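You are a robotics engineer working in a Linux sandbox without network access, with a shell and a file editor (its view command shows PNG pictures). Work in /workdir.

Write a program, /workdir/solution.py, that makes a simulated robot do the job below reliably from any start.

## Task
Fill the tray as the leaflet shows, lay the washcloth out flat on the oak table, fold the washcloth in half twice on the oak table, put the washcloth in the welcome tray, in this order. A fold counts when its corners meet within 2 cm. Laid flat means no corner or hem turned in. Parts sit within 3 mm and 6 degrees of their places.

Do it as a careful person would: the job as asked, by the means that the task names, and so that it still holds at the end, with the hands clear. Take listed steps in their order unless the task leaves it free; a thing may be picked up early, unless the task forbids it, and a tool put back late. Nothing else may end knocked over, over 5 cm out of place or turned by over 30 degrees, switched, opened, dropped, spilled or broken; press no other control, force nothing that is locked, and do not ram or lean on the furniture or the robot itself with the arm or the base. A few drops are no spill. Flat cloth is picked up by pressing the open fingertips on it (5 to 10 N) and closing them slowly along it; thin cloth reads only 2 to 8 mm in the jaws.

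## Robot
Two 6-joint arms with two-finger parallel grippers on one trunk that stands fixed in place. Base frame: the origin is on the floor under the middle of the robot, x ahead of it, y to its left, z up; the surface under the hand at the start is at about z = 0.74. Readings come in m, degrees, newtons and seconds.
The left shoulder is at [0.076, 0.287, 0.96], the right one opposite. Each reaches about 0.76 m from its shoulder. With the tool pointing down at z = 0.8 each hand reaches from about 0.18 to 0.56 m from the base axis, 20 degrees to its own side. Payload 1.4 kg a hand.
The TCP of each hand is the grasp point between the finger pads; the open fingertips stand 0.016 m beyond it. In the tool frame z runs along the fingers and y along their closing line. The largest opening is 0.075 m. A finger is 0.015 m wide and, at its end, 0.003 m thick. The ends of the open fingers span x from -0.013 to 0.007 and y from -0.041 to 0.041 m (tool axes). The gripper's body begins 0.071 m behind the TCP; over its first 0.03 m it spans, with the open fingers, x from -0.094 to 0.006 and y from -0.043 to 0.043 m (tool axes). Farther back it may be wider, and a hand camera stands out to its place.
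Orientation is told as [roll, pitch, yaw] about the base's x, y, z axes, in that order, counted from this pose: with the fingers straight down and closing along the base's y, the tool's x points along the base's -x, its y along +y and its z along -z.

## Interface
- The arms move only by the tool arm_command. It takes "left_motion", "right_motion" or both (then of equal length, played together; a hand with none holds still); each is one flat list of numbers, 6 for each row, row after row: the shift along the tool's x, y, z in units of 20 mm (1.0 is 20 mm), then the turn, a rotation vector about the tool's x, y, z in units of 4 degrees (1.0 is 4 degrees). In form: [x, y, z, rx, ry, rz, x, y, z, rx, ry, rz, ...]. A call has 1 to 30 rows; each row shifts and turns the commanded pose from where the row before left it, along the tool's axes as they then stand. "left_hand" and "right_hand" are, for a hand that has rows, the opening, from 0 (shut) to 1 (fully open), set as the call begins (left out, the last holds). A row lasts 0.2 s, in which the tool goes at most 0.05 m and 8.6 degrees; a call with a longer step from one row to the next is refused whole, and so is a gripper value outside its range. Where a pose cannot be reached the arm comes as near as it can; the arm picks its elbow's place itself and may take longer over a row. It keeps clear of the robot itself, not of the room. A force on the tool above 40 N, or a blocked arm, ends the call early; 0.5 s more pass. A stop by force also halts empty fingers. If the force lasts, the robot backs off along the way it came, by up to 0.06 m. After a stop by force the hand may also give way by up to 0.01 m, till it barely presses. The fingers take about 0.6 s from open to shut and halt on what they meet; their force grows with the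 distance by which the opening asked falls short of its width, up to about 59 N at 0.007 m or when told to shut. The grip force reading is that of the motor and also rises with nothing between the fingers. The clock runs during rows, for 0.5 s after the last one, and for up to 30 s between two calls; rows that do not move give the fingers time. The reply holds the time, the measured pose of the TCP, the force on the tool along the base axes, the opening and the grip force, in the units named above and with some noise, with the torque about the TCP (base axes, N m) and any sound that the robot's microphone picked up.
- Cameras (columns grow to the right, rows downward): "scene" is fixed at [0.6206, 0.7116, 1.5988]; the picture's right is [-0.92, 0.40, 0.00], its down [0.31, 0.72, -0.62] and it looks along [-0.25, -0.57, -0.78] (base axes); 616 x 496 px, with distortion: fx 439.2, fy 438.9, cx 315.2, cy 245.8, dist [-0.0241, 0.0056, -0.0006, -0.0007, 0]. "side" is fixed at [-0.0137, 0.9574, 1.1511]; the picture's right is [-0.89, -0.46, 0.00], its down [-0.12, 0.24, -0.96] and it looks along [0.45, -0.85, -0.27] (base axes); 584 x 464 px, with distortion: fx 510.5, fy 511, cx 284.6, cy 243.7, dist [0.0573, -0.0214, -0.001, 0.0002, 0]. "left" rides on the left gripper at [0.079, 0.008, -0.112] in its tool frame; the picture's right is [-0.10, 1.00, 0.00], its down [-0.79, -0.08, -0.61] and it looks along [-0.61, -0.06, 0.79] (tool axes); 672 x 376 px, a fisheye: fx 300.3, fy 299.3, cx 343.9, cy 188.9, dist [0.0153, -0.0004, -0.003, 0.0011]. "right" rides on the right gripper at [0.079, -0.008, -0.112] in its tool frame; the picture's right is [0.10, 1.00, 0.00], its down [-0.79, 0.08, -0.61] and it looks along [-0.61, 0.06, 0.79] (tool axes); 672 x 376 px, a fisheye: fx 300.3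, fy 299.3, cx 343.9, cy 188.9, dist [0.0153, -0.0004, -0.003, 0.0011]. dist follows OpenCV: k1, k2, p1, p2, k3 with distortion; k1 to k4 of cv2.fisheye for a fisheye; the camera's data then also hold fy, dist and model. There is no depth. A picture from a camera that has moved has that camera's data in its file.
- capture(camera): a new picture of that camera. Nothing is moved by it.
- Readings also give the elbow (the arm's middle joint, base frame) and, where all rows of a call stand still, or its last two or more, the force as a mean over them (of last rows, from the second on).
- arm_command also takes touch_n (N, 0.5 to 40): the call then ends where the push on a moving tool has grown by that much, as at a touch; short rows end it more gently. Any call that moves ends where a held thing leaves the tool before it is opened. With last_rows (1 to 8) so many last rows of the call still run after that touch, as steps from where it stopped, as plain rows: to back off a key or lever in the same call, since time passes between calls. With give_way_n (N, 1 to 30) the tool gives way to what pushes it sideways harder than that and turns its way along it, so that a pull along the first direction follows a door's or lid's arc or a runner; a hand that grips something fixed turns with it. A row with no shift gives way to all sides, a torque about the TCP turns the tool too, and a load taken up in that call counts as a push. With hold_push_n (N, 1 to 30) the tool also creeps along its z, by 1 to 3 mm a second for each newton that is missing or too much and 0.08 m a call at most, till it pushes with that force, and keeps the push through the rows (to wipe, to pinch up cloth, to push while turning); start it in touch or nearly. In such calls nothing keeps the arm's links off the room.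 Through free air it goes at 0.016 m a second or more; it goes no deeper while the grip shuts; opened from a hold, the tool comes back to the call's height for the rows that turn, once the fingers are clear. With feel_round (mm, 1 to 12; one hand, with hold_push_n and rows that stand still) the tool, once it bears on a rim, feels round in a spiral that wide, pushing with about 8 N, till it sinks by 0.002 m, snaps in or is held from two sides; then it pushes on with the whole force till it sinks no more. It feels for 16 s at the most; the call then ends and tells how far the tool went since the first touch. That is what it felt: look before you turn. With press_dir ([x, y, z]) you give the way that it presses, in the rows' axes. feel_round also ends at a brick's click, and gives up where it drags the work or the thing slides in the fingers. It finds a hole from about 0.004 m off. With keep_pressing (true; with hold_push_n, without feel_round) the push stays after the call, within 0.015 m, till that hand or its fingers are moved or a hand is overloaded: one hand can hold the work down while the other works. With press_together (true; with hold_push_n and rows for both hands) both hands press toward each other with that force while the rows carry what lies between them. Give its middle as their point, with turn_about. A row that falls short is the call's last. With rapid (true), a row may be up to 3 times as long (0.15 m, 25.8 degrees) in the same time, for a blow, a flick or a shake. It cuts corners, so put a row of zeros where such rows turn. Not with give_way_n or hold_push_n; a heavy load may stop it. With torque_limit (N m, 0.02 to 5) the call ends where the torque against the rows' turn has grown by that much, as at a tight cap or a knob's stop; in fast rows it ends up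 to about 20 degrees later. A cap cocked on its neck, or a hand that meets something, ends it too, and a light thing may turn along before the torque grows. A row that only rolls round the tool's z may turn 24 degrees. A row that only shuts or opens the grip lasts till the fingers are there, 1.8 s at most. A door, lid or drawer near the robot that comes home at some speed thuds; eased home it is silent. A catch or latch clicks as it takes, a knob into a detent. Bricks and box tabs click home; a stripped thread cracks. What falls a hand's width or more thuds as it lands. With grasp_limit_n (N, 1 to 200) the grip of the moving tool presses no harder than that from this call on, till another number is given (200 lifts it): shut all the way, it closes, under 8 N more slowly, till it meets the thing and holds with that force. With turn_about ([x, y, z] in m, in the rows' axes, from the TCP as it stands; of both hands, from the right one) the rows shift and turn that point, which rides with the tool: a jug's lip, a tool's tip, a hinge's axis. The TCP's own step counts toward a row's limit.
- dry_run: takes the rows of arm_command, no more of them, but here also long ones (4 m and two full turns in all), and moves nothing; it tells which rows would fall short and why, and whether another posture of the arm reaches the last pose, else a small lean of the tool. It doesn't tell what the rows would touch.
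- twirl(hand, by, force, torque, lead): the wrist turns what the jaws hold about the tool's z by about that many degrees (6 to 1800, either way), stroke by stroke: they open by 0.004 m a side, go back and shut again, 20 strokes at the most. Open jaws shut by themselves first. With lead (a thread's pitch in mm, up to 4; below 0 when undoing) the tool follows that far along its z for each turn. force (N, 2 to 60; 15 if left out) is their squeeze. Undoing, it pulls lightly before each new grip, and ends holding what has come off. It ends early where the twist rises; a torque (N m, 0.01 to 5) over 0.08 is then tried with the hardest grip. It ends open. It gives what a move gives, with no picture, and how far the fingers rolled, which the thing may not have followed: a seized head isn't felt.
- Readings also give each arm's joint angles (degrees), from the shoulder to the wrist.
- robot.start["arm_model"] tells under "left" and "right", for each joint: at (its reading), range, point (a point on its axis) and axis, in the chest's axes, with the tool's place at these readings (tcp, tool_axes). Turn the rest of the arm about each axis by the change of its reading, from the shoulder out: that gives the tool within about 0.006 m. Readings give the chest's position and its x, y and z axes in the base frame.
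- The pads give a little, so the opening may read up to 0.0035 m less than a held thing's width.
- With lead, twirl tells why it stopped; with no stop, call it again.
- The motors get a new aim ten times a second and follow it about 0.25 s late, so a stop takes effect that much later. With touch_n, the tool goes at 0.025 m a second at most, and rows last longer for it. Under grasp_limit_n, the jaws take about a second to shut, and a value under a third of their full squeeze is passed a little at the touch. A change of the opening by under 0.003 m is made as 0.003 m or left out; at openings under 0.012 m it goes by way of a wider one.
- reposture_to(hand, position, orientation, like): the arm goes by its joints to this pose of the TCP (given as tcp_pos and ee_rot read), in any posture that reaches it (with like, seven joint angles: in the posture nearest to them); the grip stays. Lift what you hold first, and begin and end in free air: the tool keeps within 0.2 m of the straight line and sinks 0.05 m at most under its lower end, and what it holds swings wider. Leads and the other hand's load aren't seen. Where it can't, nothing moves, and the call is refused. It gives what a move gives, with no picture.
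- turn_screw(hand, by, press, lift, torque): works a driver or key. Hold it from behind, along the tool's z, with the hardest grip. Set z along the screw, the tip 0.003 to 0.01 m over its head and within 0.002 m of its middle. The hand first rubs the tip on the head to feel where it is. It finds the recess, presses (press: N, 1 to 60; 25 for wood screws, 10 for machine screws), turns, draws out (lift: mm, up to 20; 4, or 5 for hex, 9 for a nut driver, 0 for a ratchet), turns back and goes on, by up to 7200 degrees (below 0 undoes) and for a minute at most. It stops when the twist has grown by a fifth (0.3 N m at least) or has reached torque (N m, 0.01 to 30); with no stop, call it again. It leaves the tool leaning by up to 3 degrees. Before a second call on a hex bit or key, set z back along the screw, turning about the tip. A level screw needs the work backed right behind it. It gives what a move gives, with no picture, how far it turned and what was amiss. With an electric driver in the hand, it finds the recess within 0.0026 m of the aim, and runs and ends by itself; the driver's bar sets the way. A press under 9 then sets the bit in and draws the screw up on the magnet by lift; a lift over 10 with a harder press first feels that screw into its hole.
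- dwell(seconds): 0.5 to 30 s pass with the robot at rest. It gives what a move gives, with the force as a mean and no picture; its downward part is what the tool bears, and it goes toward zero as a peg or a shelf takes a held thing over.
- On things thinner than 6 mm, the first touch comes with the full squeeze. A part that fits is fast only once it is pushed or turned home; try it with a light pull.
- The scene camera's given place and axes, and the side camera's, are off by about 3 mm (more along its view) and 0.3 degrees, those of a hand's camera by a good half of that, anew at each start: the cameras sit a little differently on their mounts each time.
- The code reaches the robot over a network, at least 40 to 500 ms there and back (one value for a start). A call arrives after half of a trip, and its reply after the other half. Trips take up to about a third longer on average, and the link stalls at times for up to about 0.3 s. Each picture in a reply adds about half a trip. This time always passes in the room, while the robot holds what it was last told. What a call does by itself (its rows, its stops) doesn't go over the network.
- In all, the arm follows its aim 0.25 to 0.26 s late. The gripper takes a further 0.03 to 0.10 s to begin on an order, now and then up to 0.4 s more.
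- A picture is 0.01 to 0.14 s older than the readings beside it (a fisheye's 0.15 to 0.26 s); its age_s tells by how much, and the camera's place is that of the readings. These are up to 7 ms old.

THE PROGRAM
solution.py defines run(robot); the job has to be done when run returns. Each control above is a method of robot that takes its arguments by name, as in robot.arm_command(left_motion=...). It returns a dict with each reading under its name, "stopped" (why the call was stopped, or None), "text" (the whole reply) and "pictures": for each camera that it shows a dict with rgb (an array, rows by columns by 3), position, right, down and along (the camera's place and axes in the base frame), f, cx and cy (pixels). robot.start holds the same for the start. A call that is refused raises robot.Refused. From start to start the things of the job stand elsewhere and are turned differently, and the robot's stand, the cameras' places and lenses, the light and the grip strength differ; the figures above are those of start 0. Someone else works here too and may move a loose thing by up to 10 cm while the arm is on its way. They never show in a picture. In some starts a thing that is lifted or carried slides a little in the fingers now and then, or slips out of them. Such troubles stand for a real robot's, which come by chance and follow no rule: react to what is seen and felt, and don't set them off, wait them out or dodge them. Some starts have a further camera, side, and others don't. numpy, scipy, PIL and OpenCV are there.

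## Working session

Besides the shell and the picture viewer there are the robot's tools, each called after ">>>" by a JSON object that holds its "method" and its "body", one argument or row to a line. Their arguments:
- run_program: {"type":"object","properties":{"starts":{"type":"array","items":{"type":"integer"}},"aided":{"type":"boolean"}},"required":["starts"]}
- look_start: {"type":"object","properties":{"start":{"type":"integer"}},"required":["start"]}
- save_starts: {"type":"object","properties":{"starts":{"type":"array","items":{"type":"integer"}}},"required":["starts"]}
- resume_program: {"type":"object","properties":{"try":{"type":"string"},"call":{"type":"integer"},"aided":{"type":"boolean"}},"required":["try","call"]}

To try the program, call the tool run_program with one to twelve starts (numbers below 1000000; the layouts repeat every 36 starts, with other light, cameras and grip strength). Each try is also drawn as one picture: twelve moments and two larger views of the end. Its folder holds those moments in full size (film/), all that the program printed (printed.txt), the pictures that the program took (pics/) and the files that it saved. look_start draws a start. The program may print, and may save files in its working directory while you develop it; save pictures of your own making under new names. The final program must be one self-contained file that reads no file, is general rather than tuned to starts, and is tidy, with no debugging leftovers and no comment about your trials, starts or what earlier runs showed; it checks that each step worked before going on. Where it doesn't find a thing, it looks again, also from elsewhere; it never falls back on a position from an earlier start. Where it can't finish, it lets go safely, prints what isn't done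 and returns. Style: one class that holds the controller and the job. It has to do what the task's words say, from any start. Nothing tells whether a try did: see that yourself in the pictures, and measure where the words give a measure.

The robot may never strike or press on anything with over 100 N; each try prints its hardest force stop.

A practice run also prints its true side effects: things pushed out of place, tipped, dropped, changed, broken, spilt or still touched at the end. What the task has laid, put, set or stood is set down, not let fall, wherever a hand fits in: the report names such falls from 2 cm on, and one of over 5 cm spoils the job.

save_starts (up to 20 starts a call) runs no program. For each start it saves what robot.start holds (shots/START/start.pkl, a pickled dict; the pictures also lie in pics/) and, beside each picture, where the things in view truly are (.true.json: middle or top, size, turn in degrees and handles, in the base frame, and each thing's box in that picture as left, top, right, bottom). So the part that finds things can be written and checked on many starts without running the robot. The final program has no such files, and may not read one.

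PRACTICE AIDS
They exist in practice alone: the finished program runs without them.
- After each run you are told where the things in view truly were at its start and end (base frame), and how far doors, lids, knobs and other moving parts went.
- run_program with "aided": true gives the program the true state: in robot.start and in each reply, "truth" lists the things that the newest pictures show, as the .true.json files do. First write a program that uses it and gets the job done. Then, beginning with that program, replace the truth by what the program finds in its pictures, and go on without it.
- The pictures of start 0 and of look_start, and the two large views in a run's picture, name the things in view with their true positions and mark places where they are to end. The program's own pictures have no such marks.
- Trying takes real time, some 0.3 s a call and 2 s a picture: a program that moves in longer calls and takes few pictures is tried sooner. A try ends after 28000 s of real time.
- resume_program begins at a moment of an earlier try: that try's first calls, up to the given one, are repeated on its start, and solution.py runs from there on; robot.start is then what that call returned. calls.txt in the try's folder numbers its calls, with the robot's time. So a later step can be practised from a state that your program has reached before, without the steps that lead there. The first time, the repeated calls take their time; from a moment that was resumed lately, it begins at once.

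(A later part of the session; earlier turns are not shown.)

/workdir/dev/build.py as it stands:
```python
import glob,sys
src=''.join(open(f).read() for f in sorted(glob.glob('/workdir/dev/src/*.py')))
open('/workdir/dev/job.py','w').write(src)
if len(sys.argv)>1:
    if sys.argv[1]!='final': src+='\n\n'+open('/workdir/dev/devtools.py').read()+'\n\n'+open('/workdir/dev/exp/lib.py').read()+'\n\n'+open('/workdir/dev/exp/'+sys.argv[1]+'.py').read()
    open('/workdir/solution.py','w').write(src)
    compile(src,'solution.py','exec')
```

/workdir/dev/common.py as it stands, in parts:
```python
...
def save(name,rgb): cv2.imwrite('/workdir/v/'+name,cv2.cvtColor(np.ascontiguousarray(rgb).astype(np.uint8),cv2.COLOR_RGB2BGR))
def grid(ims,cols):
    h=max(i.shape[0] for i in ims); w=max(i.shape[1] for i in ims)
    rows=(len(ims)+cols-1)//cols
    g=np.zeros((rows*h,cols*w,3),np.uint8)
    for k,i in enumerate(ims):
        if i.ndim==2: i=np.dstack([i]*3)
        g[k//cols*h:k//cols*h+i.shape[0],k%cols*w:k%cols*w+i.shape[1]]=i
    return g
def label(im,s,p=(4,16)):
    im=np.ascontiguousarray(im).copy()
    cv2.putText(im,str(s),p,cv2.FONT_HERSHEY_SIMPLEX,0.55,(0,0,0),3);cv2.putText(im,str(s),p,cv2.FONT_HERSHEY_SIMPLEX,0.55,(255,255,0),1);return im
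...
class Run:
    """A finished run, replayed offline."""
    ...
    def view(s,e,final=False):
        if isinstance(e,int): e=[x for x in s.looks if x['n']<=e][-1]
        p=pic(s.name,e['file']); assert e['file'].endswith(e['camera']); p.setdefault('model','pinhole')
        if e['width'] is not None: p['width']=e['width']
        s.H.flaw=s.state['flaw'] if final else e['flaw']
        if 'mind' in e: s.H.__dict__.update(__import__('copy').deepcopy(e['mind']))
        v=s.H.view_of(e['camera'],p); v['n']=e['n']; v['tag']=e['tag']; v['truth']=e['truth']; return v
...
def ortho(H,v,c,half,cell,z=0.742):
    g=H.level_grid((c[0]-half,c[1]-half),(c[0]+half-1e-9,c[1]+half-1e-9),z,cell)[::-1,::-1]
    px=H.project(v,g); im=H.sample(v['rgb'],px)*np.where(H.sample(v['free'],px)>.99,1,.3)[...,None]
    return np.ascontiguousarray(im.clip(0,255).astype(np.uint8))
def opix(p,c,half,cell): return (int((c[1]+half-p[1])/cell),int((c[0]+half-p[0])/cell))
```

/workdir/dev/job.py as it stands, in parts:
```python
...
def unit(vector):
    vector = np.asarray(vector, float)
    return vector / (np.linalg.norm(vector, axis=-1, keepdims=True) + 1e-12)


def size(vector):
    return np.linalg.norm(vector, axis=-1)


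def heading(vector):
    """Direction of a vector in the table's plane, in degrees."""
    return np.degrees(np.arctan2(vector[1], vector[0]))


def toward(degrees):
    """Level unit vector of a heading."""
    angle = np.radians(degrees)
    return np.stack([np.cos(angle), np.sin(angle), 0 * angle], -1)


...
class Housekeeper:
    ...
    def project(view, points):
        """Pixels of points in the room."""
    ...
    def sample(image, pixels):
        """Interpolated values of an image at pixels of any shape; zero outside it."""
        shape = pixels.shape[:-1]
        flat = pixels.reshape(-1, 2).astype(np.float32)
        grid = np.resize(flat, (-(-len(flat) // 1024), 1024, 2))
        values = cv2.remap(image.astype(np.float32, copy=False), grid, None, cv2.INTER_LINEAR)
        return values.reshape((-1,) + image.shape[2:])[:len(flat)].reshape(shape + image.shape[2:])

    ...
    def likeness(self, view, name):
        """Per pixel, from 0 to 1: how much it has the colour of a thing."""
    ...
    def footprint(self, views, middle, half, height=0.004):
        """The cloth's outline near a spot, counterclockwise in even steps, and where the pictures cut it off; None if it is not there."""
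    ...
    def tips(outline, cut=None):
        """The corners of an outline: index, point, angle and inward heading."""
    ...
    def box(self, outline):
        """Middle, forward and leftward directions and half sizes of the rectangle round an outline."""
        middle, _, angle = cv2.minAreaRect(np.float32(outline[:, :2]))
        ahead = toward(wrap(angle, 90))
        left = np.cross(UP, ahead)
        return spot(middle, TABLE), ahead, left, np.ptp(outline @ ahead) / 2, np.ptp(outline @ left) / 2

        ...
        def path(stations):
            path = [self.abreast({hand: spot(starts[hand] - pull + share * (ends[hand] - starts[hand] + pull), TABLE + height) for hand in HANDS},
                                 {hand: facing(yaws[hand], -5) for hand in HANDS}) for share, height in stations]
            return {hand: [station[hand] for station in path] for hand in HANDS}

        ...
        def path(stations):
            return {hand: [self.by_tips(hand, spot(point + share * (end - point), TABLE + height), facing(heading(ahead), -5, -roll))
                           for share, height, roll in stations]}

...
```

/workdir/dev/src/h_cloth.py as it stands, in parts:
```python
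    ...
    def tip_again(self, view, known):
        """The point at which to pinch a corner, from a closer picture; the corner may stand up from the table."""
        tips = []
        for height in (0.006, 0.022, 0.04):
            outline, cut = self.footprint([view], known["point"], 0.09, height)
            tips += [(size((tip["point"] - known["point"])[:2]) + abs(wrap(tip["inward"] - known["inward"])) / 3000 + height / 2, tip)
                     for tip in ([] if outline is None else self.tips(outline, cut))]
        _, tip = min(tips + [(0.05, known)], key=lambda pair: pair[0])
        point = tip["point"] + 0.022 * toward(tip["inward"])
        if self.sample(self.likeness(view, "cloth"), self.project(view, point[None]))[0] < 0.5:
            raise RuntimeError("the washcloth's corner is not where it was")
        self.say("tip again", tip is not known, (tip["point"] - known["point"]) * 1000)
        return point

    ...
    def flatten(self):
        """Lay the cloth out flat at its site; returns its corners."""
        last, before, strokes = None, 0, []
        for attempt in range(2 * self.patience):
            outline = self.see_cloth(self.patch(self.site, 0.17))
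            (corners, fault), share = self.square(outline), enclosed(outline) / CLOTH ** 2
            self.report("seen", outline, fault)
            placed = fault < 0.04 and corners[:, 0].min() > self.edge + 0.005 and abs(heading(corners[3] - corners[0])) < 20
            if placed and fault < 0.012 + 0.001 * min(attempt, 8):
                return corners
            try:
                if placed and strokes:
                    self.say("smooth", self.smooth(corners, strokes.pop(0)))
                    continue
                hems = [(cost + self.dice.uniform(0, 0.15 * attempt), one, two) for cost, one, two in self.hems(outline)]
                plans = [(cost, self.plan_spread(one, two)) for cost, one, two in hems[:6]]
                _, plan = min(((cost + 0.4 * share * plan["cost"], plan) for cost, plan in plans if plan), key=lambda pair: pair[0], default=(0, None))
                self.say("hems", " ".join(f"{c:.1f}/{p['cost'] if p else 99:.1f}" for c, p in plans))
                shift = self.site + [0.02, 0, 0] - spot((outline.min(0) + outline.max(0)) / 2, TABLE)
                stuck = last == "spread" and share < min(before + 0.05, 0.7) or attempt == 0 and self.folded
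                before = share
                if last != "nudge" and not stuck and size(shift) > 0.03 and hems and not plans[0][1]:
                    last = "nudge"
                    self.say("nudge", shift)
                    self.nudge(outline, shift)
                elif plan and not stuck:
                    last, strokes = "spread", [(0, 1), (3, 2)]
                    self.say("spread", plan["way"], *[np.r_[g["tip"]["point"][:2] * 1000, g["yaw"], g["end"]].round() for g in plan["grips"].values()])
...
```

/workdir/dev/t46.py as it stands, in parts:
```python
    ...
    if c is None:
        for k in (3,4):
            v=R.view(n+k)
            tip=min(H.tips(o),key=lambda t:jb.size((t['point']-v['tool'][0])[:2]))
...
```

```bash
cd /workdir/dev; sed -i 's/for k in (3,4):/for k in [x["n"] for x in R.looks if x["n"]>n][:2]:/; s/v=R.view(n+k)/v=R.view(k)/' t46.py; python3 t46.py 2>&1 | sed 's/np.float64//g'
```

```text
023_start4 58 inf
[(3.8), (4.7), (2.6), (5.5), (4.0), (1.1)] 0.446596622467041
tip again True [-1.146 -2.     2.   ]
left [0.234 0.123 0.744] [0.255 0.121 0.746]
tip again True [ -6.676 -10.088  18.   ]
right [0.483 0.014 0.744] [0.456 0.012 0.762]
023_start5 43 inf
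[(3.0), (6.6), (5.6), (1.9), (3.2), (1.8)] 0.4032430648803711
tip again True [2.845 0.    2.   ]
left [0.311 0.02  0.744] [0.336 0.02  0.746]
Traceback (most recent call last):
  File "/workdir/dev/t46.py", line 12, in <module>
    print(v['camera'],tip['point'],H.tip_again(v,tip))
                                   ~~~~~~~~~~~^^^^^^^
  File "/workdir/dev/job.py", line 1764, in tip_again
    raise RuntimeError("the washcloth's corner is not where it was")
RuntimeError: the washcloth's corner is not where it was
```

```bash
cd /workdir/dev; cat > t47.py <<'E'
from common import *
import job as jb
ims=[]
for name,n in (('023_start4',58),('023_start5',43),('023_start5',56),('023_start5',69)):
    R=Run(name); H=R.H
    e=[e for e in R.log if 'outline' in e and e['n']>=n][0]; o=e['outline']
    v=R.view([x["n"] for x in R.looks if x["n"]>n and x['camera']=='right'][0])
    tip=min(H.tips(o),key=lambda t:jb.size((t['point']-v['tool'][0])[:2]))
    c=tip['point']
    for h in (.006,.022,.04):
        im=ortho(H,v,c,.1,.0008,.74+h); out,cut=H.footprint([v],c,.09,h)
        for t in H.tips(out,cut): cv2.line(im,opix(t['point'],c,.1,.0008),opix(t['point']+.02*jb.toward(t['inward']),c,.1,.0008),(0,255,0),1)
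        cv2.line(im,opix(c,c,.1,.0008),opix(c+.02*jb.toward(tip['inward']),c,.1,.0008),(0,0,255),2)
        for p in e['corners']: cv2.circle(im,opix(p,c,.1,.0008),4,(255,255,0),1)
        ims.append(label(im,f'{name[-1]} {v["n"]} {h}'))
save('a.png',grid(ims,6))
E
python3 t47.py
```

```text
(no output)
```

View /workdir/v/a.png

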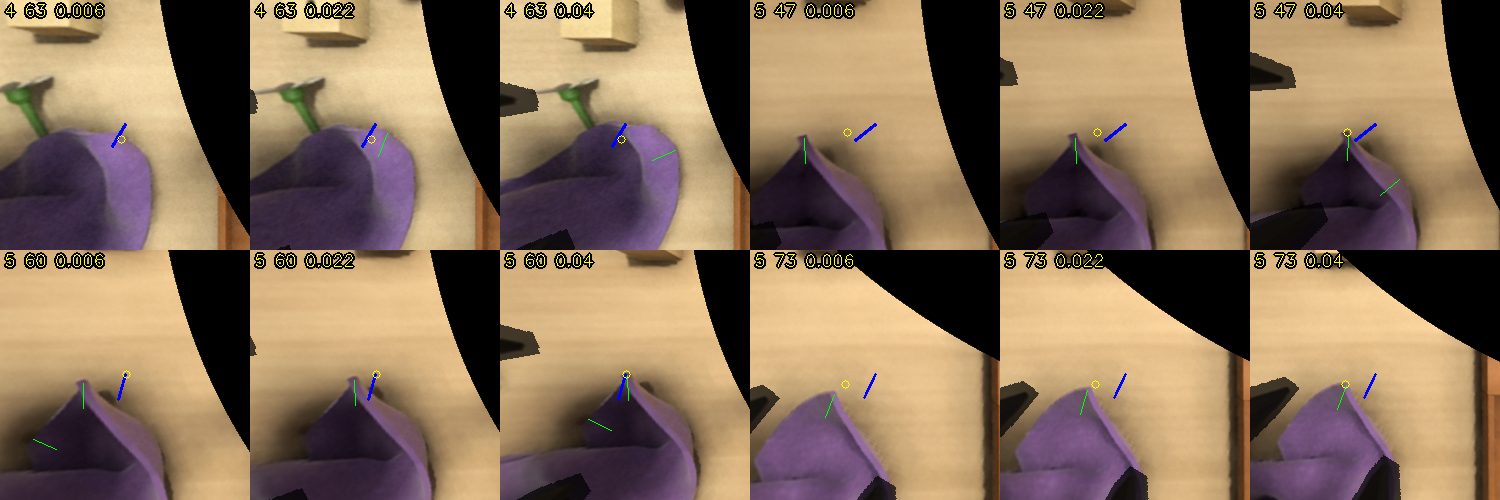

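```bash
cd /workdir/dev; cat > ed.py <<'E'
def sub(f,a,b,n=1):
    f='/workdir/dev/'+f; s=open(f).read(); assert s.count(a)>=1,(f,a[:60]); assert n==0 or s.count(a)==n,(f,a[:60],s.count(a)); open(f,'w').write(s.replace(a,b))
E
python3 - <<'E'
from ed import sub
f='src/h_cloth.py'
sub(f,'+ height / 2, tip)','+ height / 3, tip)')
sub(f,'tips + [(0.05, known)]','tips + [(0.06, known)]')
sub(f,'if self.sample(self.likeness(view, "cloth"), self.project(view, point[None]))[0] < 0.5:','if tip is known and self.sample(self.likeness(view, "cloth"), self.project(view, point[None]))[0] < 0.5:')
sub(f,'last, before, strokes = None, 0, []','last, before, strokes = "spread", float(self.folded), []')
sub(f,' or attempt == 0 and self.folded','')
E
python3 build.py cloth; python3 t46.py 2>&1 | sed 's/np.float64//g' | tail -22
```

```text
[(60, (1.7)), (45, (2.2))]
[(-90, (0.1)), (90, (0.9))]
fold [(-93, (1.1), -15), (72, (1.4), 10)]
023_start0 113 0.018793581634077582
[(4.3), (1.8), (4.9), (3.1), (5.3), (1.8)] 0.4635744094848633
[(45, (2.2)), (60, (2.0))]
[(-90, (0.2)), (90, (0.6))]
fold [(-74, (1.6), 20), (106, (3.1), -40)]
023_start8 113 0.02642371084066114
[(1.5), (3.7), (3.2), (2.9), (1.2), (5.2)] 0.536055326461792
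[(-60, (2.0)), (-60, (1.8))]
[(-90, (0.1)), (90, (0.4))]
fold [(-73, (1.2), 5), (92, (0.7), -10)]
023_start28 0 inf
[(3.5), (4.9), (3.4), None, None, (2.3)] 0.3959629535675049
Traceback (most recent call last):
  File "/workdir/dev/t46.py", line 12, in <module>
    print(v['camera'],tip['point'],H.tip_again(v,tip))
                                   ~~~~~~~~~~~^^^^^^^
  File "/workdir/dev/job.py", line 1764, in tip_again
    raise RuntimeError("the washcloth's corner is not where it was")
RuntimeError: the washcloth's corner is not where it was
```

>>> {"method": "run_program", "body": {
  "starts": [0,1,12,16,23,24,33,34,11,17,28,19],
  "aided": true
}}

```text
start 0: the program ran to its end; ended at 795 s after 337 calls; force stops 0; side effects: none; picture: runs/024_start0/film.png
truly, at the start (base frame, m): monoi flask middle [0.43, -0.341, 0.779], turned -104.0 degrees; lotion flask middle [0.261, -0.349, 0.779], turned 59.0 degrees; bath salts flask middle [0.318, -0.346, 0.779], turned 75.0 degrees; guest soap middle [0.608, -0.24, 0.752], turned -160.0 degrees; bud vase middle [0.591, -0.013, 0.764], turned -142.0 degrees; tiare flower middle [0.58, -0.112, 0.751], turned 138.0 degrees; washcloth middle [0.373, 0.149, 0.758], its own corners [[0.385, 0.245, 0.743], [0.411, 0.144, 0.743], [0.427, -0.003, 0.754], [0.255, 0.192, 0.743]], 38% lying open; oak table top [0.525, 0.375, 0.74], turned -90.0 degrees; welcome tray top [0.333, -0.175, 0.746], turned -90.0 degrees; welcome tray middle [0.38, -0.175, 0.751], turned -90.0 degrees; flower block middle [0.575, 0.055, 0.754], turned -90.0 degrees
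truly, at the end (base frame, m): monoi flask middle [0.43, -0.341, 0.779], turned -104.0 degrees; lotion flask middle [0.261, -0.349, 0.779], turned 59.0 degrees; bath salts flask middle [0.318, -0.346, 0.779], turned 75.0 degrees; guest soap middle [0.608, -0.24, 0.752], turned -160.0 degrees; bud vase middle [0.591, -0.013, 0.764], turned -142.0 degrees; tiare flower middle [0.58, -0.112, 0.751], turned 138.0 degrees; washcloth middle [0.297, 0.095, 0.754], its own corners [[0.289, -0.072, 0.743], [0.24, -0.007, 0.752], [0.349, 0.205, 0.747], [0.371, 0.161, 0.748]], 34% lying open; oak table top [0.525, 0.375, 0.74], turned -90.0 degrees; welcome tray top [0.334, -0.179, 0.746], turned -89.0 degrees; welcome tray middle [0.381, -0.178, 0.751], turned -89.0 degrees; flower block middle [0.575, 0.055, 0.754], turned -90.0 degrees; orange t-shirt middle [0.412, 0.599, 0.766], its own corners (two of the hem, then the upper outer ends) [[0.43, 0.591, 0.741], [0.396, 0.65, 0.741], [0.374, 0.686, 0.745], [0.479, 0.526, 0.741]], the middle of its top edge [0.412, 0.714, 0.741], 24% lying open
flat 1.0 t 224 fold1 [ 7 12] fold2 10
the washcloth does not lie flat
cpu 22 MB 193 t 794.7 calls 337

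start 1: the program ran to its end; ended at 1037 s after 401 calls; force stops 0; side effects: none; picture: runs/024_start1/film.png
truly, at the start (base frame, m): monoi flask middle [0.455, -0.381, 0.779], turned 1.0 degrees; lotion flask middle [0.398, -0.388, 0.779], turned -7.0 degrees; bath salts flask middle [0.281, -0.31, 0.779], turned -104.0 degrees; guest soap middle [0.535, -0.388, 0.752], turned -165.0 degrees; bud vase middle [0.626, -0.401, 0.764], turned -44.0 degrees; tiare flower middle [0.675, 0.135, 0.751], turned -84.0 degrees; washcloth middle [0.449, 0.02, 0.758], its own corners [[0.414, 0.113, 0.743], [0.476, 0.035, 0.743], [0.573, -0.05, 0.743], [0.416, 0.014, 0.768]], 33% lying open; oak table top [0.625, 0.325, 0.74], turned -90.0 degrees; welcome tray top [0.433, -0.225, 0.746], turned -90.0 degrees
truly, at the end (base frame, m): monoi flask middle [0.455, -0.381, 0.779], turned 1.0 degrees; lotion flask middle [0.398, -0.388, 0.779], turned -7.0 degrees; bath salts flask middle [0.281, -0.31, 0.779], turned -104.0 degrees; guest soap middle [0.535, -0.388, 0.752], turned -165.0 degrees; bud vase middle [0.626, -0.401, 0.764], turned -44.0 degrees; tiare flower middle [0.668, 0.174, 0.751], turned 32.0 degrees; washcloth middle [0.429, -0.218, 0.759], its own corners [[0.477, -0.137, 0.758], [0.475, -0.133, 0.749], [0.494, -0.145, 0.773], [0.473, -0.124, 0.769]], 27% lying open; oak table top [0.625, 0.325, 0.74], turned -90.0 degrees; welcome tray top [0.432, -0.229, 0.746], turned -91.0 degrees; welcome tray middle [0.479, -0.23, 0.751], turned -91.0 degrees; flower block middle [0.675, 0.005, 0.754], turned -90.0 degrees; orange t-shirt middle [0.512, 0.549, 0.766], its own corners (two of the hem, then the upper outer ends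) [[0.53, 0.541, 0.741], [0.496, 0.599, 0.741], [0.474, 0.636, 0.745], [0.579, 0.476, 0.741]], the middle of its top edge [0.512, 0.664, 0.741], 24% lying open; leaflet middle [0.833, -0.221, 0.873], turned -88.0 degrees
flat 0.99 t 276 fold1 [ 4 10] fold2 21
flat 0.99 t 887 fold1 [4 7] fold2 18
stowed 30
cpu 24 MB 204 t 1034.3 calls 401

start 12: the program ran to its end; ended at 627 s after 302 calls; force stops 0; side effects: none; picture: runs/024_start12/film.png
truly, at the start (base frame, m): monoi flask middle [0.389, -0.305, 0.779], turned -141.0 degrees; lotion flask middle [0.259, -0.265, 0.779], turned 72.0 degrees; bath salts flask middle [0.322, -0.304, 0.779], turned -97.0 degrees; guest soap middle [0.648, -0.25, 0.752], turned -68.0 degrees; bud vase middle [0.641, -0.039, 0.764], turned 138.0 degrees; tiare flower middle [0.607, 0.055, 0.751], turned 80.0 degrees; washcloth middle [0.421, 0.178, 0.758], its own corners [[0.395, 0.275, 0.743], [0.454, 0.191, 0.743], [0.534, 0.079, 0.768], [0.299, 0.177, 0.743]], 35% lying open; oak table top [0.575, 0.425, 0.74], turned -90.0 degrees; welcome tray top [0.383, -0.125, 0.746], turned -90.0 degrees; welcome tray middle [0.43, -0.125, 0.751], turned -90.0 degrees
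truly, at the end (base frame, m): monoi flask middle [0.389, -0.305, 0.779], turned -141.0 degrees; lotion flask middle [0.259, -0.265, 0.779], turned 72.0 degrees; bath salts flask middle [0.322, -0.304, 0.779], turned -97.0 degrees; guest soap middle [0.648, -0.25, 0.752], turned -68.0 degrees; bud vase middle [0.641, -0.039, 0.764], turned 138.0 degrees; tiare flower middle [0.597, 0.062, 0.751], turned 75.0 degrees; washcloth middle [0.386, -0.124, 0.759], its own corners [[0.464, -0.075, 0.769], [0.462, -0.052, 0.749], [0.458, -0.067, 0.755], [0.451, -0.046, 0.764]], 25% lying open; oak table top [0.575, 0.425, 0.74], turned -90.0 degrees; welcome tray top [0.383, -0.125, 0.746], turned -90.0 degrees; welcome tray middle [0.43, -0.125, 0.751], turned -90.0 degrees; flower block middle [0.625, 0.105, 0.754], turned -90.0 degrees; leaflet middle [0.807, -0.067, 0.873], turned -89.0 degrees
flat 1.0 t 261 fold1 [ 7 14] fold2 19
flat 1.0 t 522 fold1 [4 8] fold2 26
stowed 32
cpu 19 MB 200 t 625.9 calls 302

start 16: the program ran to its end; ended at 1112 s after 462 calls; force stops 0; side effects: none; picture: runs/024_start16/film.png
truly, at the start (base frame, m): monoi flask middle [0.318, -0.378, 0.779], turned -18.0 degrees; lotion flask middle [0.44, -0.362, 0.779], turned -6.0 degrees; bath salts flask middle [0.382, -0.385, 0.779], turned -161.0 degrees; guest soap middle [0.645, -0.076, 0.752], turned 95.0 degrees; bud vase middle [0.642, -0.308, 0.764], turned 112.0 degrees; tiare flower middle [0.649, -0.163, 0.751], turned -24.0 degrees; washcloth middle [0.47, 0.032, 0.761], its own corners [[0.443, 0.117, 0.743], [0.497, 0.035, 0.743], [0.583, -0.055, 0.743], [0.41, 0.073, 0.749]], 24% lying open; oak table top [0.575, 0.325, 0.74], turned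 -90.0 degrees; welcome tray top [0.383, -0.225, 0.746], turned -90.0 degrees; welcome tray middle [0.43, -0.225, 0.751], turned -90.0 degrees; flower block middle [0.625, 0.005, 0.754], turned -90.0 degrees
truly, at the end (base frame, m): monoi flask middle [0.318, -0.378, 0.779], turned -18.0 degrees; lotion flask middle [0.44, -0.362, 0.779], turned -6.0 degrees; bath salts flask middle [0.382, -0.385, 0.779], turned -161.0 degrees; guest soap middle [0.645, -0.076, 0.752], turned 95.0 degrees; bud vase middle [0.642, -0.308, 0.764], turned 112.0 degrees; tiare flower middle [0.649, -0.163, 0.751], turned -24.0 degrees; washcloth middle [0.384, -0.222, 0.76], its own corners [[0.447, -0.166, 0.773], [0.446, -0.137, 0.749], [0.405, -0.147, 0.761], [0.451, -0.153, 0.76]], 25% lying open; oak table top [0.575, 0.325, 0.74], turned -90.0 degrees; welcome tray top [0.383, -0.225, 0.746], turned -90.0 degrees; welcome tray middle [0.43, -0.225, 0.751], turned -90.0 degrees; flower block middle [0.625, 0.005, 0.754], turned -90.0 degrees; orange t-shirt middle [0.462, 0.549, 0.766], its own corners (two of the hem, then the upper outer ends) [[0.48, 0.541, 0.741], [0.446, 0.599, 0.741], [0.424, 0.636, 0.745], [0.529, 0.476, 0.741]], the middle of its top edge [0.462, 0.664, 0.741], 24% lying open; leaflet middle [0.807, -0.164, 0.873], turned -89.0 degrees
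flat 1.0 t 476 fold1 [6 7] fold2 23
flat 0.99 t 983 fold1 [19 47] fold2 47
stowed 46
cpu 29 MB 198 t 1110.0 calls 462

start 23: the program ran to its end; ended at 727 s after 324 calls; force stops 0; side effects: none; picture: runs/024_start23/film.png
truly, at the start (base frame, m): monoi flask middle [0.622, -0.462, 0.779], turned 75.0 degrees; lotion flask middle [0.294, -0.433, 0.779], turned 157.0 degrees; bath salts flask middle [0.364, -0.47, 0.779], turned -92.0 degrees; guest soap middle [0.497, -0.451, 0.752], turned -54.0 degrees; bud vase middle [0.622, -0.408, 0.764], turned 75.0 degrees; tiare flower middle [0.607, -0.273, 0.751], turned 124.0 degrees; washcloth middle [0.409, 0.052, 0.76], its own corners [[0.408, 0.149, 0.743], [0.444, 0.053, 0.743], [0.449, 0.0, 0.782], [0.292, 0.087, 0.743]], 32% lying open; oak table top [0.575, 0.275, 0.74], turned -90.0 degrees; welcome tray top [0.383, -0.275, 0.746], turned -90.0 degrees; welcome tray middle [0.43, -0.275, 0.751], turned -90.0 degrees; flower block middle [0.625, -0.045, 0.754], turned -90.0 degrees
truly, at the end (base frame, m): monoi flask middle [0.622, -0.462, 0.779], turned 75.0 degrees; lotion flask middle [0.294, -0.433, 0.779], turned 157.0 degrees; bath salts flask middle [0.364, -0.47, 0.779], turned -92.0 degrees; guest soap middle [0.497, -0.451, 0.752], turned -54.0 degrees; bud vase middle [0.622, -0.408, 0.764], turned 75.0 degrees; tiare flower middle [0.607, -0.273, 0.751], turned 124.0 degrees; washcloth middle [0.383, -0.265, 0.759], its own corners [[0.437, -0.185, 0.751], [0.424, -0.179, 0.749], [0.455, -0.205, 0.766], [0.448, -0.178, 0.764]], 27% lying open; oak table top [0.575, 0.275, 0.74], turned -90.0 degrees; welcome tray top [0.383, -0.275, 0.746], turned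 -90.0 degrees; welcome tray middle [0.43, -0.275, 0.751], turned -90.0 degrees; orange t-shirt middle [0.462, 0.499, 0.766], its own corners (two of the hem, then the upper outer ends) [[0.48, 0.491, 0.741], [0.446, 0.549, 0.741], [0.424, 0.586, 0.745], [0.529, 0.426, 0.741]], the middle of its top edge [0.462, 0.614, 0.741], 24% lying open; leaflet middle [0.788, -0.257, 0.873], turned -86.0 degrees; flower block middle [0.625, -0.045, 0.754], turned -90.0 degrees
flat 1.0 t 289 fold1 [11 12] fold2 33
flat 0.99 t 614 fold1 [13 15] fold2 25
stowed 40
cpu 21 MB 197 t 725.6 calls 324

start 24: the program ran to its end; ended at 662 s after 286 calls; force stops 2, the hardest at 40 N; side effects: none; picture: runs/024_start24/film.png
truly, at the start (base frame, m): monoi flask middle [0.332, -0.327, 0.779], turned -62.0 degrees; lotion flask middle [0.443, -0.343, 0.779], turned -155.0 degrees; bath salts flask middle [0.633, -0.344, 0.779], turned -103.0 degrees; guest soap middle [0.682, -0.235, 0.752], turned 167.0 degrees; bud vase middle [0.575, -0.333, 0.764], turned -141.0 degrees; tiare flower middle [0.681, -0.162, 0.751], turned 152.0 degrees; washcloth middle [0.47, 0.145, 0.761], its own corners [[0.487, 0.235, 0.743], [0.489, 0.131, 0.743], [0.536, 0.029, 0.743], [0.399, 0.218, 0.758]], 25% lying open; oak table top [0.625, 0.375, 0.74], turned -90.0 degrees; welcome tray top [0.433, -0.175, 0.746], turned -90.0 degrees; welcome tray middle [0.48, -0.175, 0.751], turned -90.0 degrees
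truly, at the end (base frame, m): monoi flask middle [0.332, -0.327, 0.779], turned -62.0 degrees; lotion flask middle [0.443, -0.343, 0.779], turned -155.0 degrees; bath salts flask middle [0.633, -0.344, 0.779], turned -103.0 degrees; guest soap middle [0.682, -0.235, 0.752], turned 167.0 degrees; bud vase middle [0.575, -0.333, 0.764], turned -141.0 degrees; tiare flower middle [0.681, -0.162, 0.751], turned 152.0 degrees; washcloth middle [0.448, 0.114, 0.743], its own corners [[0.616, 0.241, 0.744], [0.324, 0.277, 0.746], [0.285, -0.017, 0.743], [0.581, -0.044, 0.745]], 99% lying open; oak table top [0.625, 0.375, 0.74], turned -90.0 degrees; welcome tray top [0.433, -0.175, 0.746], turned -90.0 degrees; flower block middle [0.673, 0.055, 0.754], turned -87.0 degrees; welcome tray middle [0.48, -0.175, 0.751], turned -90.0 degrees
flat 1.0 t 202 fold1 [ 7 15] the washcloth's end is out of reach
flat 0.99 t 658 the washcloth's near corners are out of reach
cpu 20 MB 200 t 661.5 calls 286

start 33: the program ran to its end; ended at 878 s after 419 calls; force stops 0; side effects: none; picture: runs/024_start33/film.png
truly, at the start (base frame, m): monoi flask middle [0.576, -0.339, 0.779], turned 91.0 degrees; lotion flask middle [0.275, -0.342, 0.779], turned -106.0 degrees; bath salts flask middle [0.405, -0.323, 0.779], turned -97.0 degrees; guest soap middle [0.505, -0.346, 0.752], turned -25.0 degrees; bud vase middle [0.643, -0.127, 0.764], turned -33.0 degrees; tiare flower middle [0.627, -0.029, 0.751], turned 93.0 degrees; washcloth middle [0.398, 0.068, 0.761], its own corners [[0.372, 0.152, 0.743], [0.428, 0.072, 0.743], [0.513, -0.019, 0.744], [0.339, 0.102, 0.751]], 25% lying open; oak table top [0.575, 0.375, 0.74], turned -90.0 degrees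; welcome tray top [0.383, -0.175, 0.746], turned -90.0 degrees; welcome tray middle [0.43, -0.175, 0.751], turned -90.0 degrees; flower block middle [0.625, 0.055, 0.754], turned -90.0 degrees
truly, at the end (base frame, m): monoi flask middle [0.576, -0.339, 0.779], turned 91.0 degrees; lotion flask middle [0.275, -0.342, 0.779], turned -106.0 degrees; bath salts flask middle [0.405, -0.323, 0.779], turned -97.0 degrees; guest soap middle [0.505, -0.346, 0.752], turned -25.0 degrees; bud vase middle [0.643, -0.127, 0.764], turned -33.0 degrees; tiare flower middle [0.627, -0.029, 0.751], turned 93.0 degrees; washcloth middle [0.377, -0.167, 0.759], its own corners [[0.443, -0.1, 0.767], [0.426, -0.08, 0.758], [0.43, -0.091, 0.756], [0.421, -0.08, 0.762]], 26% lying open; oak table top [0.575, 0.375, 0.74], turned -90.0 degrees; welcome tray top [0.383, -0.177, 0.746], turned -90.0 degrees; welcome tray middle [0.43, -0.176, 0.751], turned -90.0 degrees; orange t-shirt middle [0.462, 0.599, 0.766], its own corners (two of the hem, then the upper outer ends) [[0.48, 0.591, 0.741], [0.446, 0.649, 0.741], [0.424, 0.686, 0.745], [0.529, 0.526, 0.741]], the middle of its top edge [0.462, 0.714, 0.741], 24% lying open; flower block middle [0.625, 0.055, 0.754], turned -90.0 degrees
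flat 0.99 t 392 fold1 [4 6] fold2 19
flat 1.0 t 770 fold1 [6 7] fold2 23
stowed 30
cpu 26 MB 203 t 877.1 calls 419

start 34: the program ran to its end; ended at 1046 s after 439 calls; force stops 0; side effects: none; picture: runs/024_start34/film.png
truly, at the start (base frame, m): monoi flask middle [0.479, -0.466, 0.779], turned -12.0 degrees; lotion flask middle [0.283, -0.438, 0.779], turned -149.0 degrees; bath salts flask middle [0.342, -0.415, 0.779], turned -97.0 degrees; guest soap middle [0.606, -0.442, 0.752], turned 31.0 degrees; bud vase middle [0.646, -0.318, 0.764], turned -63.0 degrees; tiare flower middle [0.647, -0.25, 0.751], turned -142.0 degrees; washcloth middle [0.349, 0.058, 0.761], its own corners [[0.364, 0.147, 0.743], [0.37, 0.046, 0.743], [0.421, -0.054, 0.743], [0.283, 0.127, 0.753]], 26% lying open; oak table top [0.575, 0.275, 0.74], turned -90.0 degrees; welcome tray top [0.383, -0.275, 0.746], turned -90.0 degrees; welcome tray middle [0.43, -0.275, 0.751], turned -90.0 degrees; flower block middle [0.625, -0.045, 0.754], turned -90.0 degrees
truly, at the end (base frame, m): monoi flask middle [0.479, -0.466, 0.779], turned -12.0 degrees; lotion flask middle [0.283, -0.438, 0.779], turned -149.0 degrees; bath salts flask middle [0.342, -0.415, 0.779], turned -97.0 degrees; guest soap middle [0.606, -0.442, 0.752], turned 31.0 degrees; bud vase middle [0.646, -0.318, 0.764], turned -63.0 degrees; tiare flower middle [0.647, -0.25, 0.751], turned -142.0 degrees; washcloth middle [0.376, -0.268, 0.759], its own corners [[0.416, -0.18, 0.749], [0.434, -0.182, 0.749], [0.432, -0.186, 0.76], [0.436, -0.2, 0.77]], 25% lying open; oak table top [0.575, 0.275, 0.74], turned -90.0 degrees; welcome tray top [0.382, -0.276, 0.746], turned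 -90.0 degrees; welcome tray middle [0.429, -0.276, 0.751], turned -90.0 degrees; orange t-shirt middle [0.462, 0.499, 0.766], its own corners (two of the hem, then the upper outer ends) [[0.48, 0.491, 0.741], [0.446, 0.549, 0.741], [0.424, 0.586, 0.745], [0.529, 0.426, 0.741]], the middle of its top edge [0.462, 0.614, 0.741], 24% lying open; flower block middle [0.625, -0.045, 0.754], turned -90.0 degrees; leaflet middle [0.796, -0.243, 0.873], turned -92.0 degrees
the washcloth does not lie flat
flat 1.0 t 931 fold1 [ 8 20] fold2 27
stowed 28
cpu 27 MB 203 t 1044.8 calls 439

start 11: the program ran to its end; ended at 924 s after 400 calls; force stops 0; side effects: face cloth is still touched; picture: runs/024_start11/film.png
truly, at the start (base frame, m): monoi flask middle [0.467, -0.387, 0.779], turned -178.0 degrees; lotion flask middle [0.309, -0.372, 0.779], turned 171.0 degrees; bath salts flask middle [0.617, -0.367, 0.779], turned -23.0 degrees; guest soap middle [0.585, -0.244, 0.752], turned -172.0 degrees; bud vase middle [0.555, 0.098, 0.764], turned 54.0 degrees; tiare flower middle [0.586, -0.145, 0.751], turned -169.0 degrees; washcloth middle [0.324, 0.032, 0.761], its own corners [[0.337, 0.119, 0.743], [0.343, 0.019, 0.742], [0.397, -0.079, 0.744], [0.25, 0.1, 0.756]], 26% lying open; oak table top [0.525, 0.325, 0.74], turned -90.0 degrees; welcome tray top [0.333, -0.225, 0.746], turned -90.0 degrees; flower block middle [0.575, 0.005, 0.754], turned -90.0 degrees; welcome tray middle [0.38, -0.225, 0.751], turned -90.0 degrees
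truly, at the end (base frame, m): monoi flask middle [0.467, -0.387, 0.779], turned -178.0 degrees; lotion flask middle [0.309, -0.372, 0.779], turned 171.0 degrees; bath salts flask middle [0.617, -0.367, 0.779], turned -23.0 degrees; guest soap middle [0.585, -0.244, 0.752], turned -172.0 degrees; bud vase middle [0.555, 0.098, 0.764], turned 54.0 degrees; tiare flower middle [0.569, -0.155, 0.751], turned 67.0 degrees; washcloth middle [0.358, 0.055, 0.754], its own corners [[0.492, 0.174, 0.775], [0.239, 0.201, 0.789], [0.261, -0.061, 0.745], [0.456, -0.024, 0.744]], 75% lying open; oak table top [0.525, 0.325, 0.74], turned -90.0 degrees; welcome tray top [0.333, -0.225, 0.746], turned -90.0 degrees; flower block middle [0.575, 0.005, 0.754], turned -90.0 degrees; orange t-shirt middle [0.412, 0.549, 0.766], its own corners (two of the hem, then the upper outer ends) [[0.43, 0.541, 0.741], [0.396, 0.6, 0.741], [0.374, 0.636, 0.745], [0.478, 0.476, 0.741]], the middle of its top edge [0.412, 0.664, 0.741], 24% lying open; welcome tray middle [0.38, -0.225, 0.751], turned -90.0 degrees; leaflet middle [0.758, -0.167, 0.873], turned -91.0 degrees
flat 1.0 t 425 fold1 [ 5 11] fold2 13
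a pose is beyond the right arm
untimeError: a pose is beyond the right arm

During handling of the above exception, another exception occurred:

Traceback (most recent call last):
  File "solution.py", line 2326, in run
  File "solution.py", line 2360, in experiment
  File "solution.py", line 1924, in abandon_cloth
  File "solution.py", line 1900, in let_go
  File "solution.py", line 369, in hold_still
  File "solution.py", line 2267, in play
  File "solution.py", line 313, in play
RuntimeError: a pose is beyond the right arm
cpu 26 MB 203 t 923.9 calls 400

start 17: the program ran to its end; ended at 675 s after 303 calls; force stops 0; side effects: none; picture: runs/024_start17/film.png
truly, at the start (base frame, m): monoi flask middle [0.579, -0.193, 0.779], turned 50.0 degrees; lotion flask middle [0.238, -0.337, 0.779], turned 94.0 degrees; bath salts flask middle [0.526, -0.335, 0.779], turned 87.0 degrees; guest soap middle [0.435, -0.325, 0.752], turned 42.0 degrees; bud vase middle [0.576, -0.28, 0.764], turned -15.0 degrees; tiare flower middle [0.54, 0.001, 0.751], turned -44.0 degrees; washcloth middle [0.31, 0.102, 0.757], its own corners [[0.272, 0.199, 0.743], [0.342, 0.12, 0.743], [0.435, 0.008, 0.743], [0.185, 0.052, 0.743]], 39% lying open; oak table top [0.525, 0.375, 0.74], turned -90.0 degrees; welcome tray top [0.333, -0.175, 0.746], turned -90.0 degrees; flower block middle [0.575, 0.055, 0.754], turned -90.0 degrees; welcome tray middle [0.38, -0.175, 0.751], turned -90.0 degrees
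truly, at the end (base frame, m): monoi flask middle [0.579, -0.193, 0.779], turned 50.0 degrees; lotion flask middle [0.238, -0.337, 0.779], turned 94.0 degrees; bath salts flask middle [0.526, -0.335, 0.779], turned 87.0 degrees; guest soap middle [0.435, -0.325, 0.752], turned 42.0 degrees; bud vase middle [0.576, -0.28, 0.764], turned -15.0 degrees; tiare flower middle [0.568, -0.009, 0.751], turned -176.0 degrees; washcloth middle [0.401, 0.138, 0.745], its own corners [[0.534, -0.022, 0.743], [0.517, 0.256, 0.751], [0.286, 0.305, 0.743], [0.245, 0.013, 0.761]], 90% lying open; oak table top [0.525, 0.375, 0.74], turned -90.0 degrees; welcome tray top [0.333, -0.175, 0.746], turned -90.0 degrees; flower block middle [0.575, 0.055, 0.754], turned -90.0 degrees; welcome tray middle [0.38, -0.175, 0.751], turned -90.0 degrees; leaflet middle [0.758, -0.169, 0.873], turned -89.0 degrees; orange t-shirt middle [0.412, 0.599, 0.766], its own corners (two of the hem, then the upper outer ends) [[0.43, 0.591, 0.741], [0.396, 0.65, 0.741], [0.374, 0.686, 0.745], [0.479, 0.526, 0.741]], the middle of its top edge [0.412, 0.714, 0.741], 24% lying open
flat 1.0 t 157 fold1 [5 5] fold2 17
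the washcloth does not lie flat
cpu 20 MB 194 t 674.6 calls 303

start 28: the program ran to its end; ended at 993 s after 444 calls; force stops 0; side effects: none; picture: runs/024_start28/film.png
truly, at the start (base frame, m): monoi flask middle [0.355, -0.467, 0.779], turned -126.0 degrees; lotion flask middle [0.473, -0.441, 0.779], turned 93.0 degrees; bath salts flask middle [0.548, -0.459, 0.779], turned 92.0 degrees; guest soap middle [0.705, -0.415, 0.752], turned -77.0 degrees; bud vase middle [0.598, -0.061, 0.764], turned 26.0 degrees; tiare flower middle [0.692, -0.011, 0.751], turned -49.0 degrees; washcloth middle [0.417, -0.03, 0.76], its own corners [[0.384, 0.06, 0.743], [0.455, -0.017, 0.744], [0.53, -0.137, 0.76], [0.304, -0.04, 0.743]], 35% lying open; oak table top [0.625, 0.275, 0.74], turned -90.0 degrees; welcome tray top [0.433, -0.275, 0.746], turned -90.0 degrees; welcome tray middle [0.48, -0.275, 0.751], turned -90.0 degrees
truly, at the end (base frame, m): monoi flask middle [0.355, -0.467, 0.779], turned -126.0 degrees; lotion flask middle [0.473, -0.441, 0.779], turned 93.0 degrees; bath salts flask middle [0.548, -0.459, 0.779], turned 92.0 degrees; guest soap middle [0.705, -0.415, 0.752], turned -77.0 degrees; bud vase middle [0.6, -0.06, 0.764], turned 28.0 degrees; tiare flower middle [0.65, -0.026, 0.751], turned -57.0 degrees; washcloth middle [0.461, 0.023, 0.745], its own corners [[0.591, -0.121, 0.767], [0.601, 0.169, 0.745], [0.316, 0.164, 0.757], [0.313, -0.114, 0.75]], 91% lying open; oak table top [0.625, 0.275, 0.74], turned -90.0 degrees; welcome tray top [0.433, -0.275, 0.746], turned -90.0 degrees; welcome tray middle [0.48, -0.275, 0.751], turned -90.0 degrees; flower block middle [0.648, 0.003, 0.754], turned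 -71.0 degrees; orange t-shirt middle [0.512, 0.499, 0.766], its own corners (two of the hem, then the upper outer ends) [[0.53, 0.491, 0.741], [0.496, 0.549, 0.741], [0.474, 0.586, 0.745], [0.579, 0.426, 0.741]], the middle of its top edge [0.512, 0.614, 0.741], 24% lying open
flat 0.92 t 453 fold1 [14 17] fold2 30
the washcloth does not lie flat
cpu 27 MB 206 t 993.1 calls 444

start 19: the program ran to its end; ended at 184 s after 86 calls; force stops 0; side effects: none; picture: runs/024_start19/film.png
truly, at the start (base frame, m): monoi flask middle [0.664, -0.312, 0.779], turned 22.0 degrees; lotion flask middle [0.275, -0.351, 0.779], turned 57.0 degrees; bath salts flask middle [0.357, -0.331, 0.779], turned 105.0 degrees; guest soap middle [0.496, -0.353, 0.752], turned 153.0 degrees; bud vase middle [0.574, -0.184, 0.764], turned 83.0 degrees; tiare flower middle [0.496, -0.015, 0.751], turned -79.0 degrees; washcloth middle [0.379, 0.179, 0.762], its own corners [[0.394, 0.265, 0.743], [0.398, 0.164, 0.743], [0.447, 0.071, 0.745], [0.307, 0.245, 0.756]], 25% lying open; oak table top [0.525, 0.375, 0.74], turned -90.0 degrees; welcome tray top [0.333, -0.175, 0.746], turned -90.0 degrees; flower block middle [0.575, 0.055, 0.754], turned -90.0 degrees; welcome tray middle [0.38, -0.175, 0.751], turned -90.0 degrees
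truly, at the end (base frame, m): monoi flask middle [0.664, -0.312, 0.779], turned 22.0 degrees; lotion flask middle [0.275, -0.351, 0.779], turned 57.0 degrees; bath salts flask middle [0.357, -0.331, 0.779], turned 105.0 degrees; guest soap middle [0.496, -0.353, 0.752], turned 153.0 degrees; bud vase middle [0.574, -0.184, 0.764], turned 83.0 degrees; tiare flower middle [0.481, -0.03, 0.751], turned -32.0 degrees; washcloth middle [0.363, 0.138, 0.743], its own corners [[0.468, 0.312, 0.743], [0.539, 0.028, 0.743], [0.252, -0.04, 0.743], [0.182, 0.247, 0.747]], 100% lying open; oak table top [0.525, 0.375, 0.74], turned -90.0 degrees; welcome tray top [0.333, -0.175, 0.746], turned -90.0 degrees; flower block middle [0.575, 0.055, 0.754], turned -90.0 degrees; welcome tray middle [0.38, -0.175, 0.751], turned -90.0 degrees
flat 1.0 t 160 the washcloth's near corners are out of reach
flat 1.0 t 181 the washcloth's near corners are out of reach
cpu 10 MB 195 t 183.7 calls 86
```

```bash
cd /workdir/dev; cat > fs.py <<'E'
# fold statistics: python3 fs.py NNN
import sys
from common import *
import job as jb
rows=[]
for d in sorted(sum([glob.glob(f'/workdir/runs/{a}_*') for a in sys.argv[1].split(',')],[])):
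    if not os.path.exists(d+'/log.pkl'): continue
    R=Run(os.path.basename(d)); H=R.H; order=None; out=''
    reps=[e for e in R.log if 'report' in e]
    for k,e in enumerate(reps):
        C=e['corners']*1000
        if e['tag']=='fold1' and e['report']=='pinched':
            F=reps[k-1]['corners']; a=np.arctan2(*(F-F.mean(0))[:,[1,0]].T); order=np.argsort((a-np.pi/2)%(2*np.pi))
            F=F[order]; ah=jb.unit(F[2]+F[3]-F[0]-F[1]); ah[2]=0; M=np.array([ah[:2],[-ah[1],ah[0]]])
            if out: print(out)
            out=f"{R.name.split('start')[1]:>2}:{e['n']:3} {jb.heading(ah):3.0f}"
        if order is None: continue
        P=C[order][:,:2]@M.T   # NL NR FR FL
        f=lambda v:'%3.0f %3.0f'%tuple(v)
        if e['report']=='fold1':
            b=H.box(e['outline']); out+=f" |1 L {f(P[0]-P[3])} R {f(P[1]-P[2])} box {b[3]*2000:.0f} {b[4]*2000:.0f}"
        if e['report'] in('fold2','stowed'):
            b=H.box(e['outline']); out+=f" |{e['report'][-1]} {f(P[0]-P[3])}, {f(P[1]-P[3])}, {f(P[2]-P[3])} [{jb.size(P[:,None]-P).max():.0f}] box {b[3]*2000:.0f} {b[4]*2000:.0f}"
    if out: print(out)
E
python3 fs.py 024; python3 cv.py 024_start0,024_start1,024_start12,024_start16,024_start23,024_start33 fold1,fold2,stowed
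```

```text
 0:101   3 |1 L -12   1 R   3   6 box 148 305 |2 -10   1,  -2   4,  -4  -6 [10] box 150 161
 1:111  -0 |1 L   9  -5 R   3   2 box 150 297 |2  11  -5,  19   5,  16 -14 [21] box 158 159
 1:347   2 |1 L  -3  -6 R   3   3 box 147 302 |2  -0  -6,   2   7,   2 -11 [18] box 154 162 |d   2  -4,  -2   9,  19 -13 [30] box 161 157
11:185   4 |1 L -11   1 R  -1   5 box 152 302 |2 -10   1,  -7  -0,  -6 -12 [13] box 148 156
12:120  -1 |1 L  -5  -5 R  13   6 box 150 304 |2  -2  -4,   9  -3,  -8 -12 [19] box 158 152
12:251  -1 |1 L  -5  -6 R   1   4 box 152 295 |2  -4  -7, -13  17,  -9  -2 [26] box 154 163 |d  -4 -15, -11   6,   3 -23 [32] box 153 158
16:192   2 |1 L  -5  -4 R   5   5 box 149 302 |2  -3  -3,   9 -12,  -8 -22 [23] box 154 154
16:409  -0 |1 L -47  -6 R  16  10 box 150 303 |2 -45  -3,   1 -10, -19 -14 [47] box 150 146 |d -41 -10,   5 -16,   1 -29 [46] box 151 151
17: 79   3 |1 L  -5   1 R   1   5 box 148 305 |2  -3   2,  -3  17,   1  10 [17] box 151 161
23:129   0 |1 L  12  -3 R -10   4 box 150 296 |2  13  -5,  19  -4,  24 -23 [33] box 161 158
23:273   1 |1 L  13  -7 R  13   1 box 152 317 |2  13  -6,  25  -2,  11 -19 [25] box 159 158 |d  13  -6,  24   1,  31 -26 [40] box 166 160
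24: 95   7 |1 L  -7  -1 R  10  11 box 148 310
28:207  -1 |1 L  13 -11 R  13   5 box 150 299 |2  14 -10,  26 -16,  14 -25 [30] box 160 151
33:192  -1 |1 L   5  -4 R   4   2 box 148 306 |2   8  -4,  12   0,  10 -16 [19] box 152 158
33:367   6 |1 L   1  -7 R  -5  -2 box 152 300 |2   3  -9,  -0   5,   5 -18 [23] box 154 157 |d   3 -11,  -5   1,  15 -22 [30] box 160 154
34:388  -1 |1 L  19  -6 R   8   2 box 152 306 |2  19  -6,  13 -13,   4 -27 [27] box 148 153 |d  18  -1,  16  -5,  21 -19 [28] box 153 153
```

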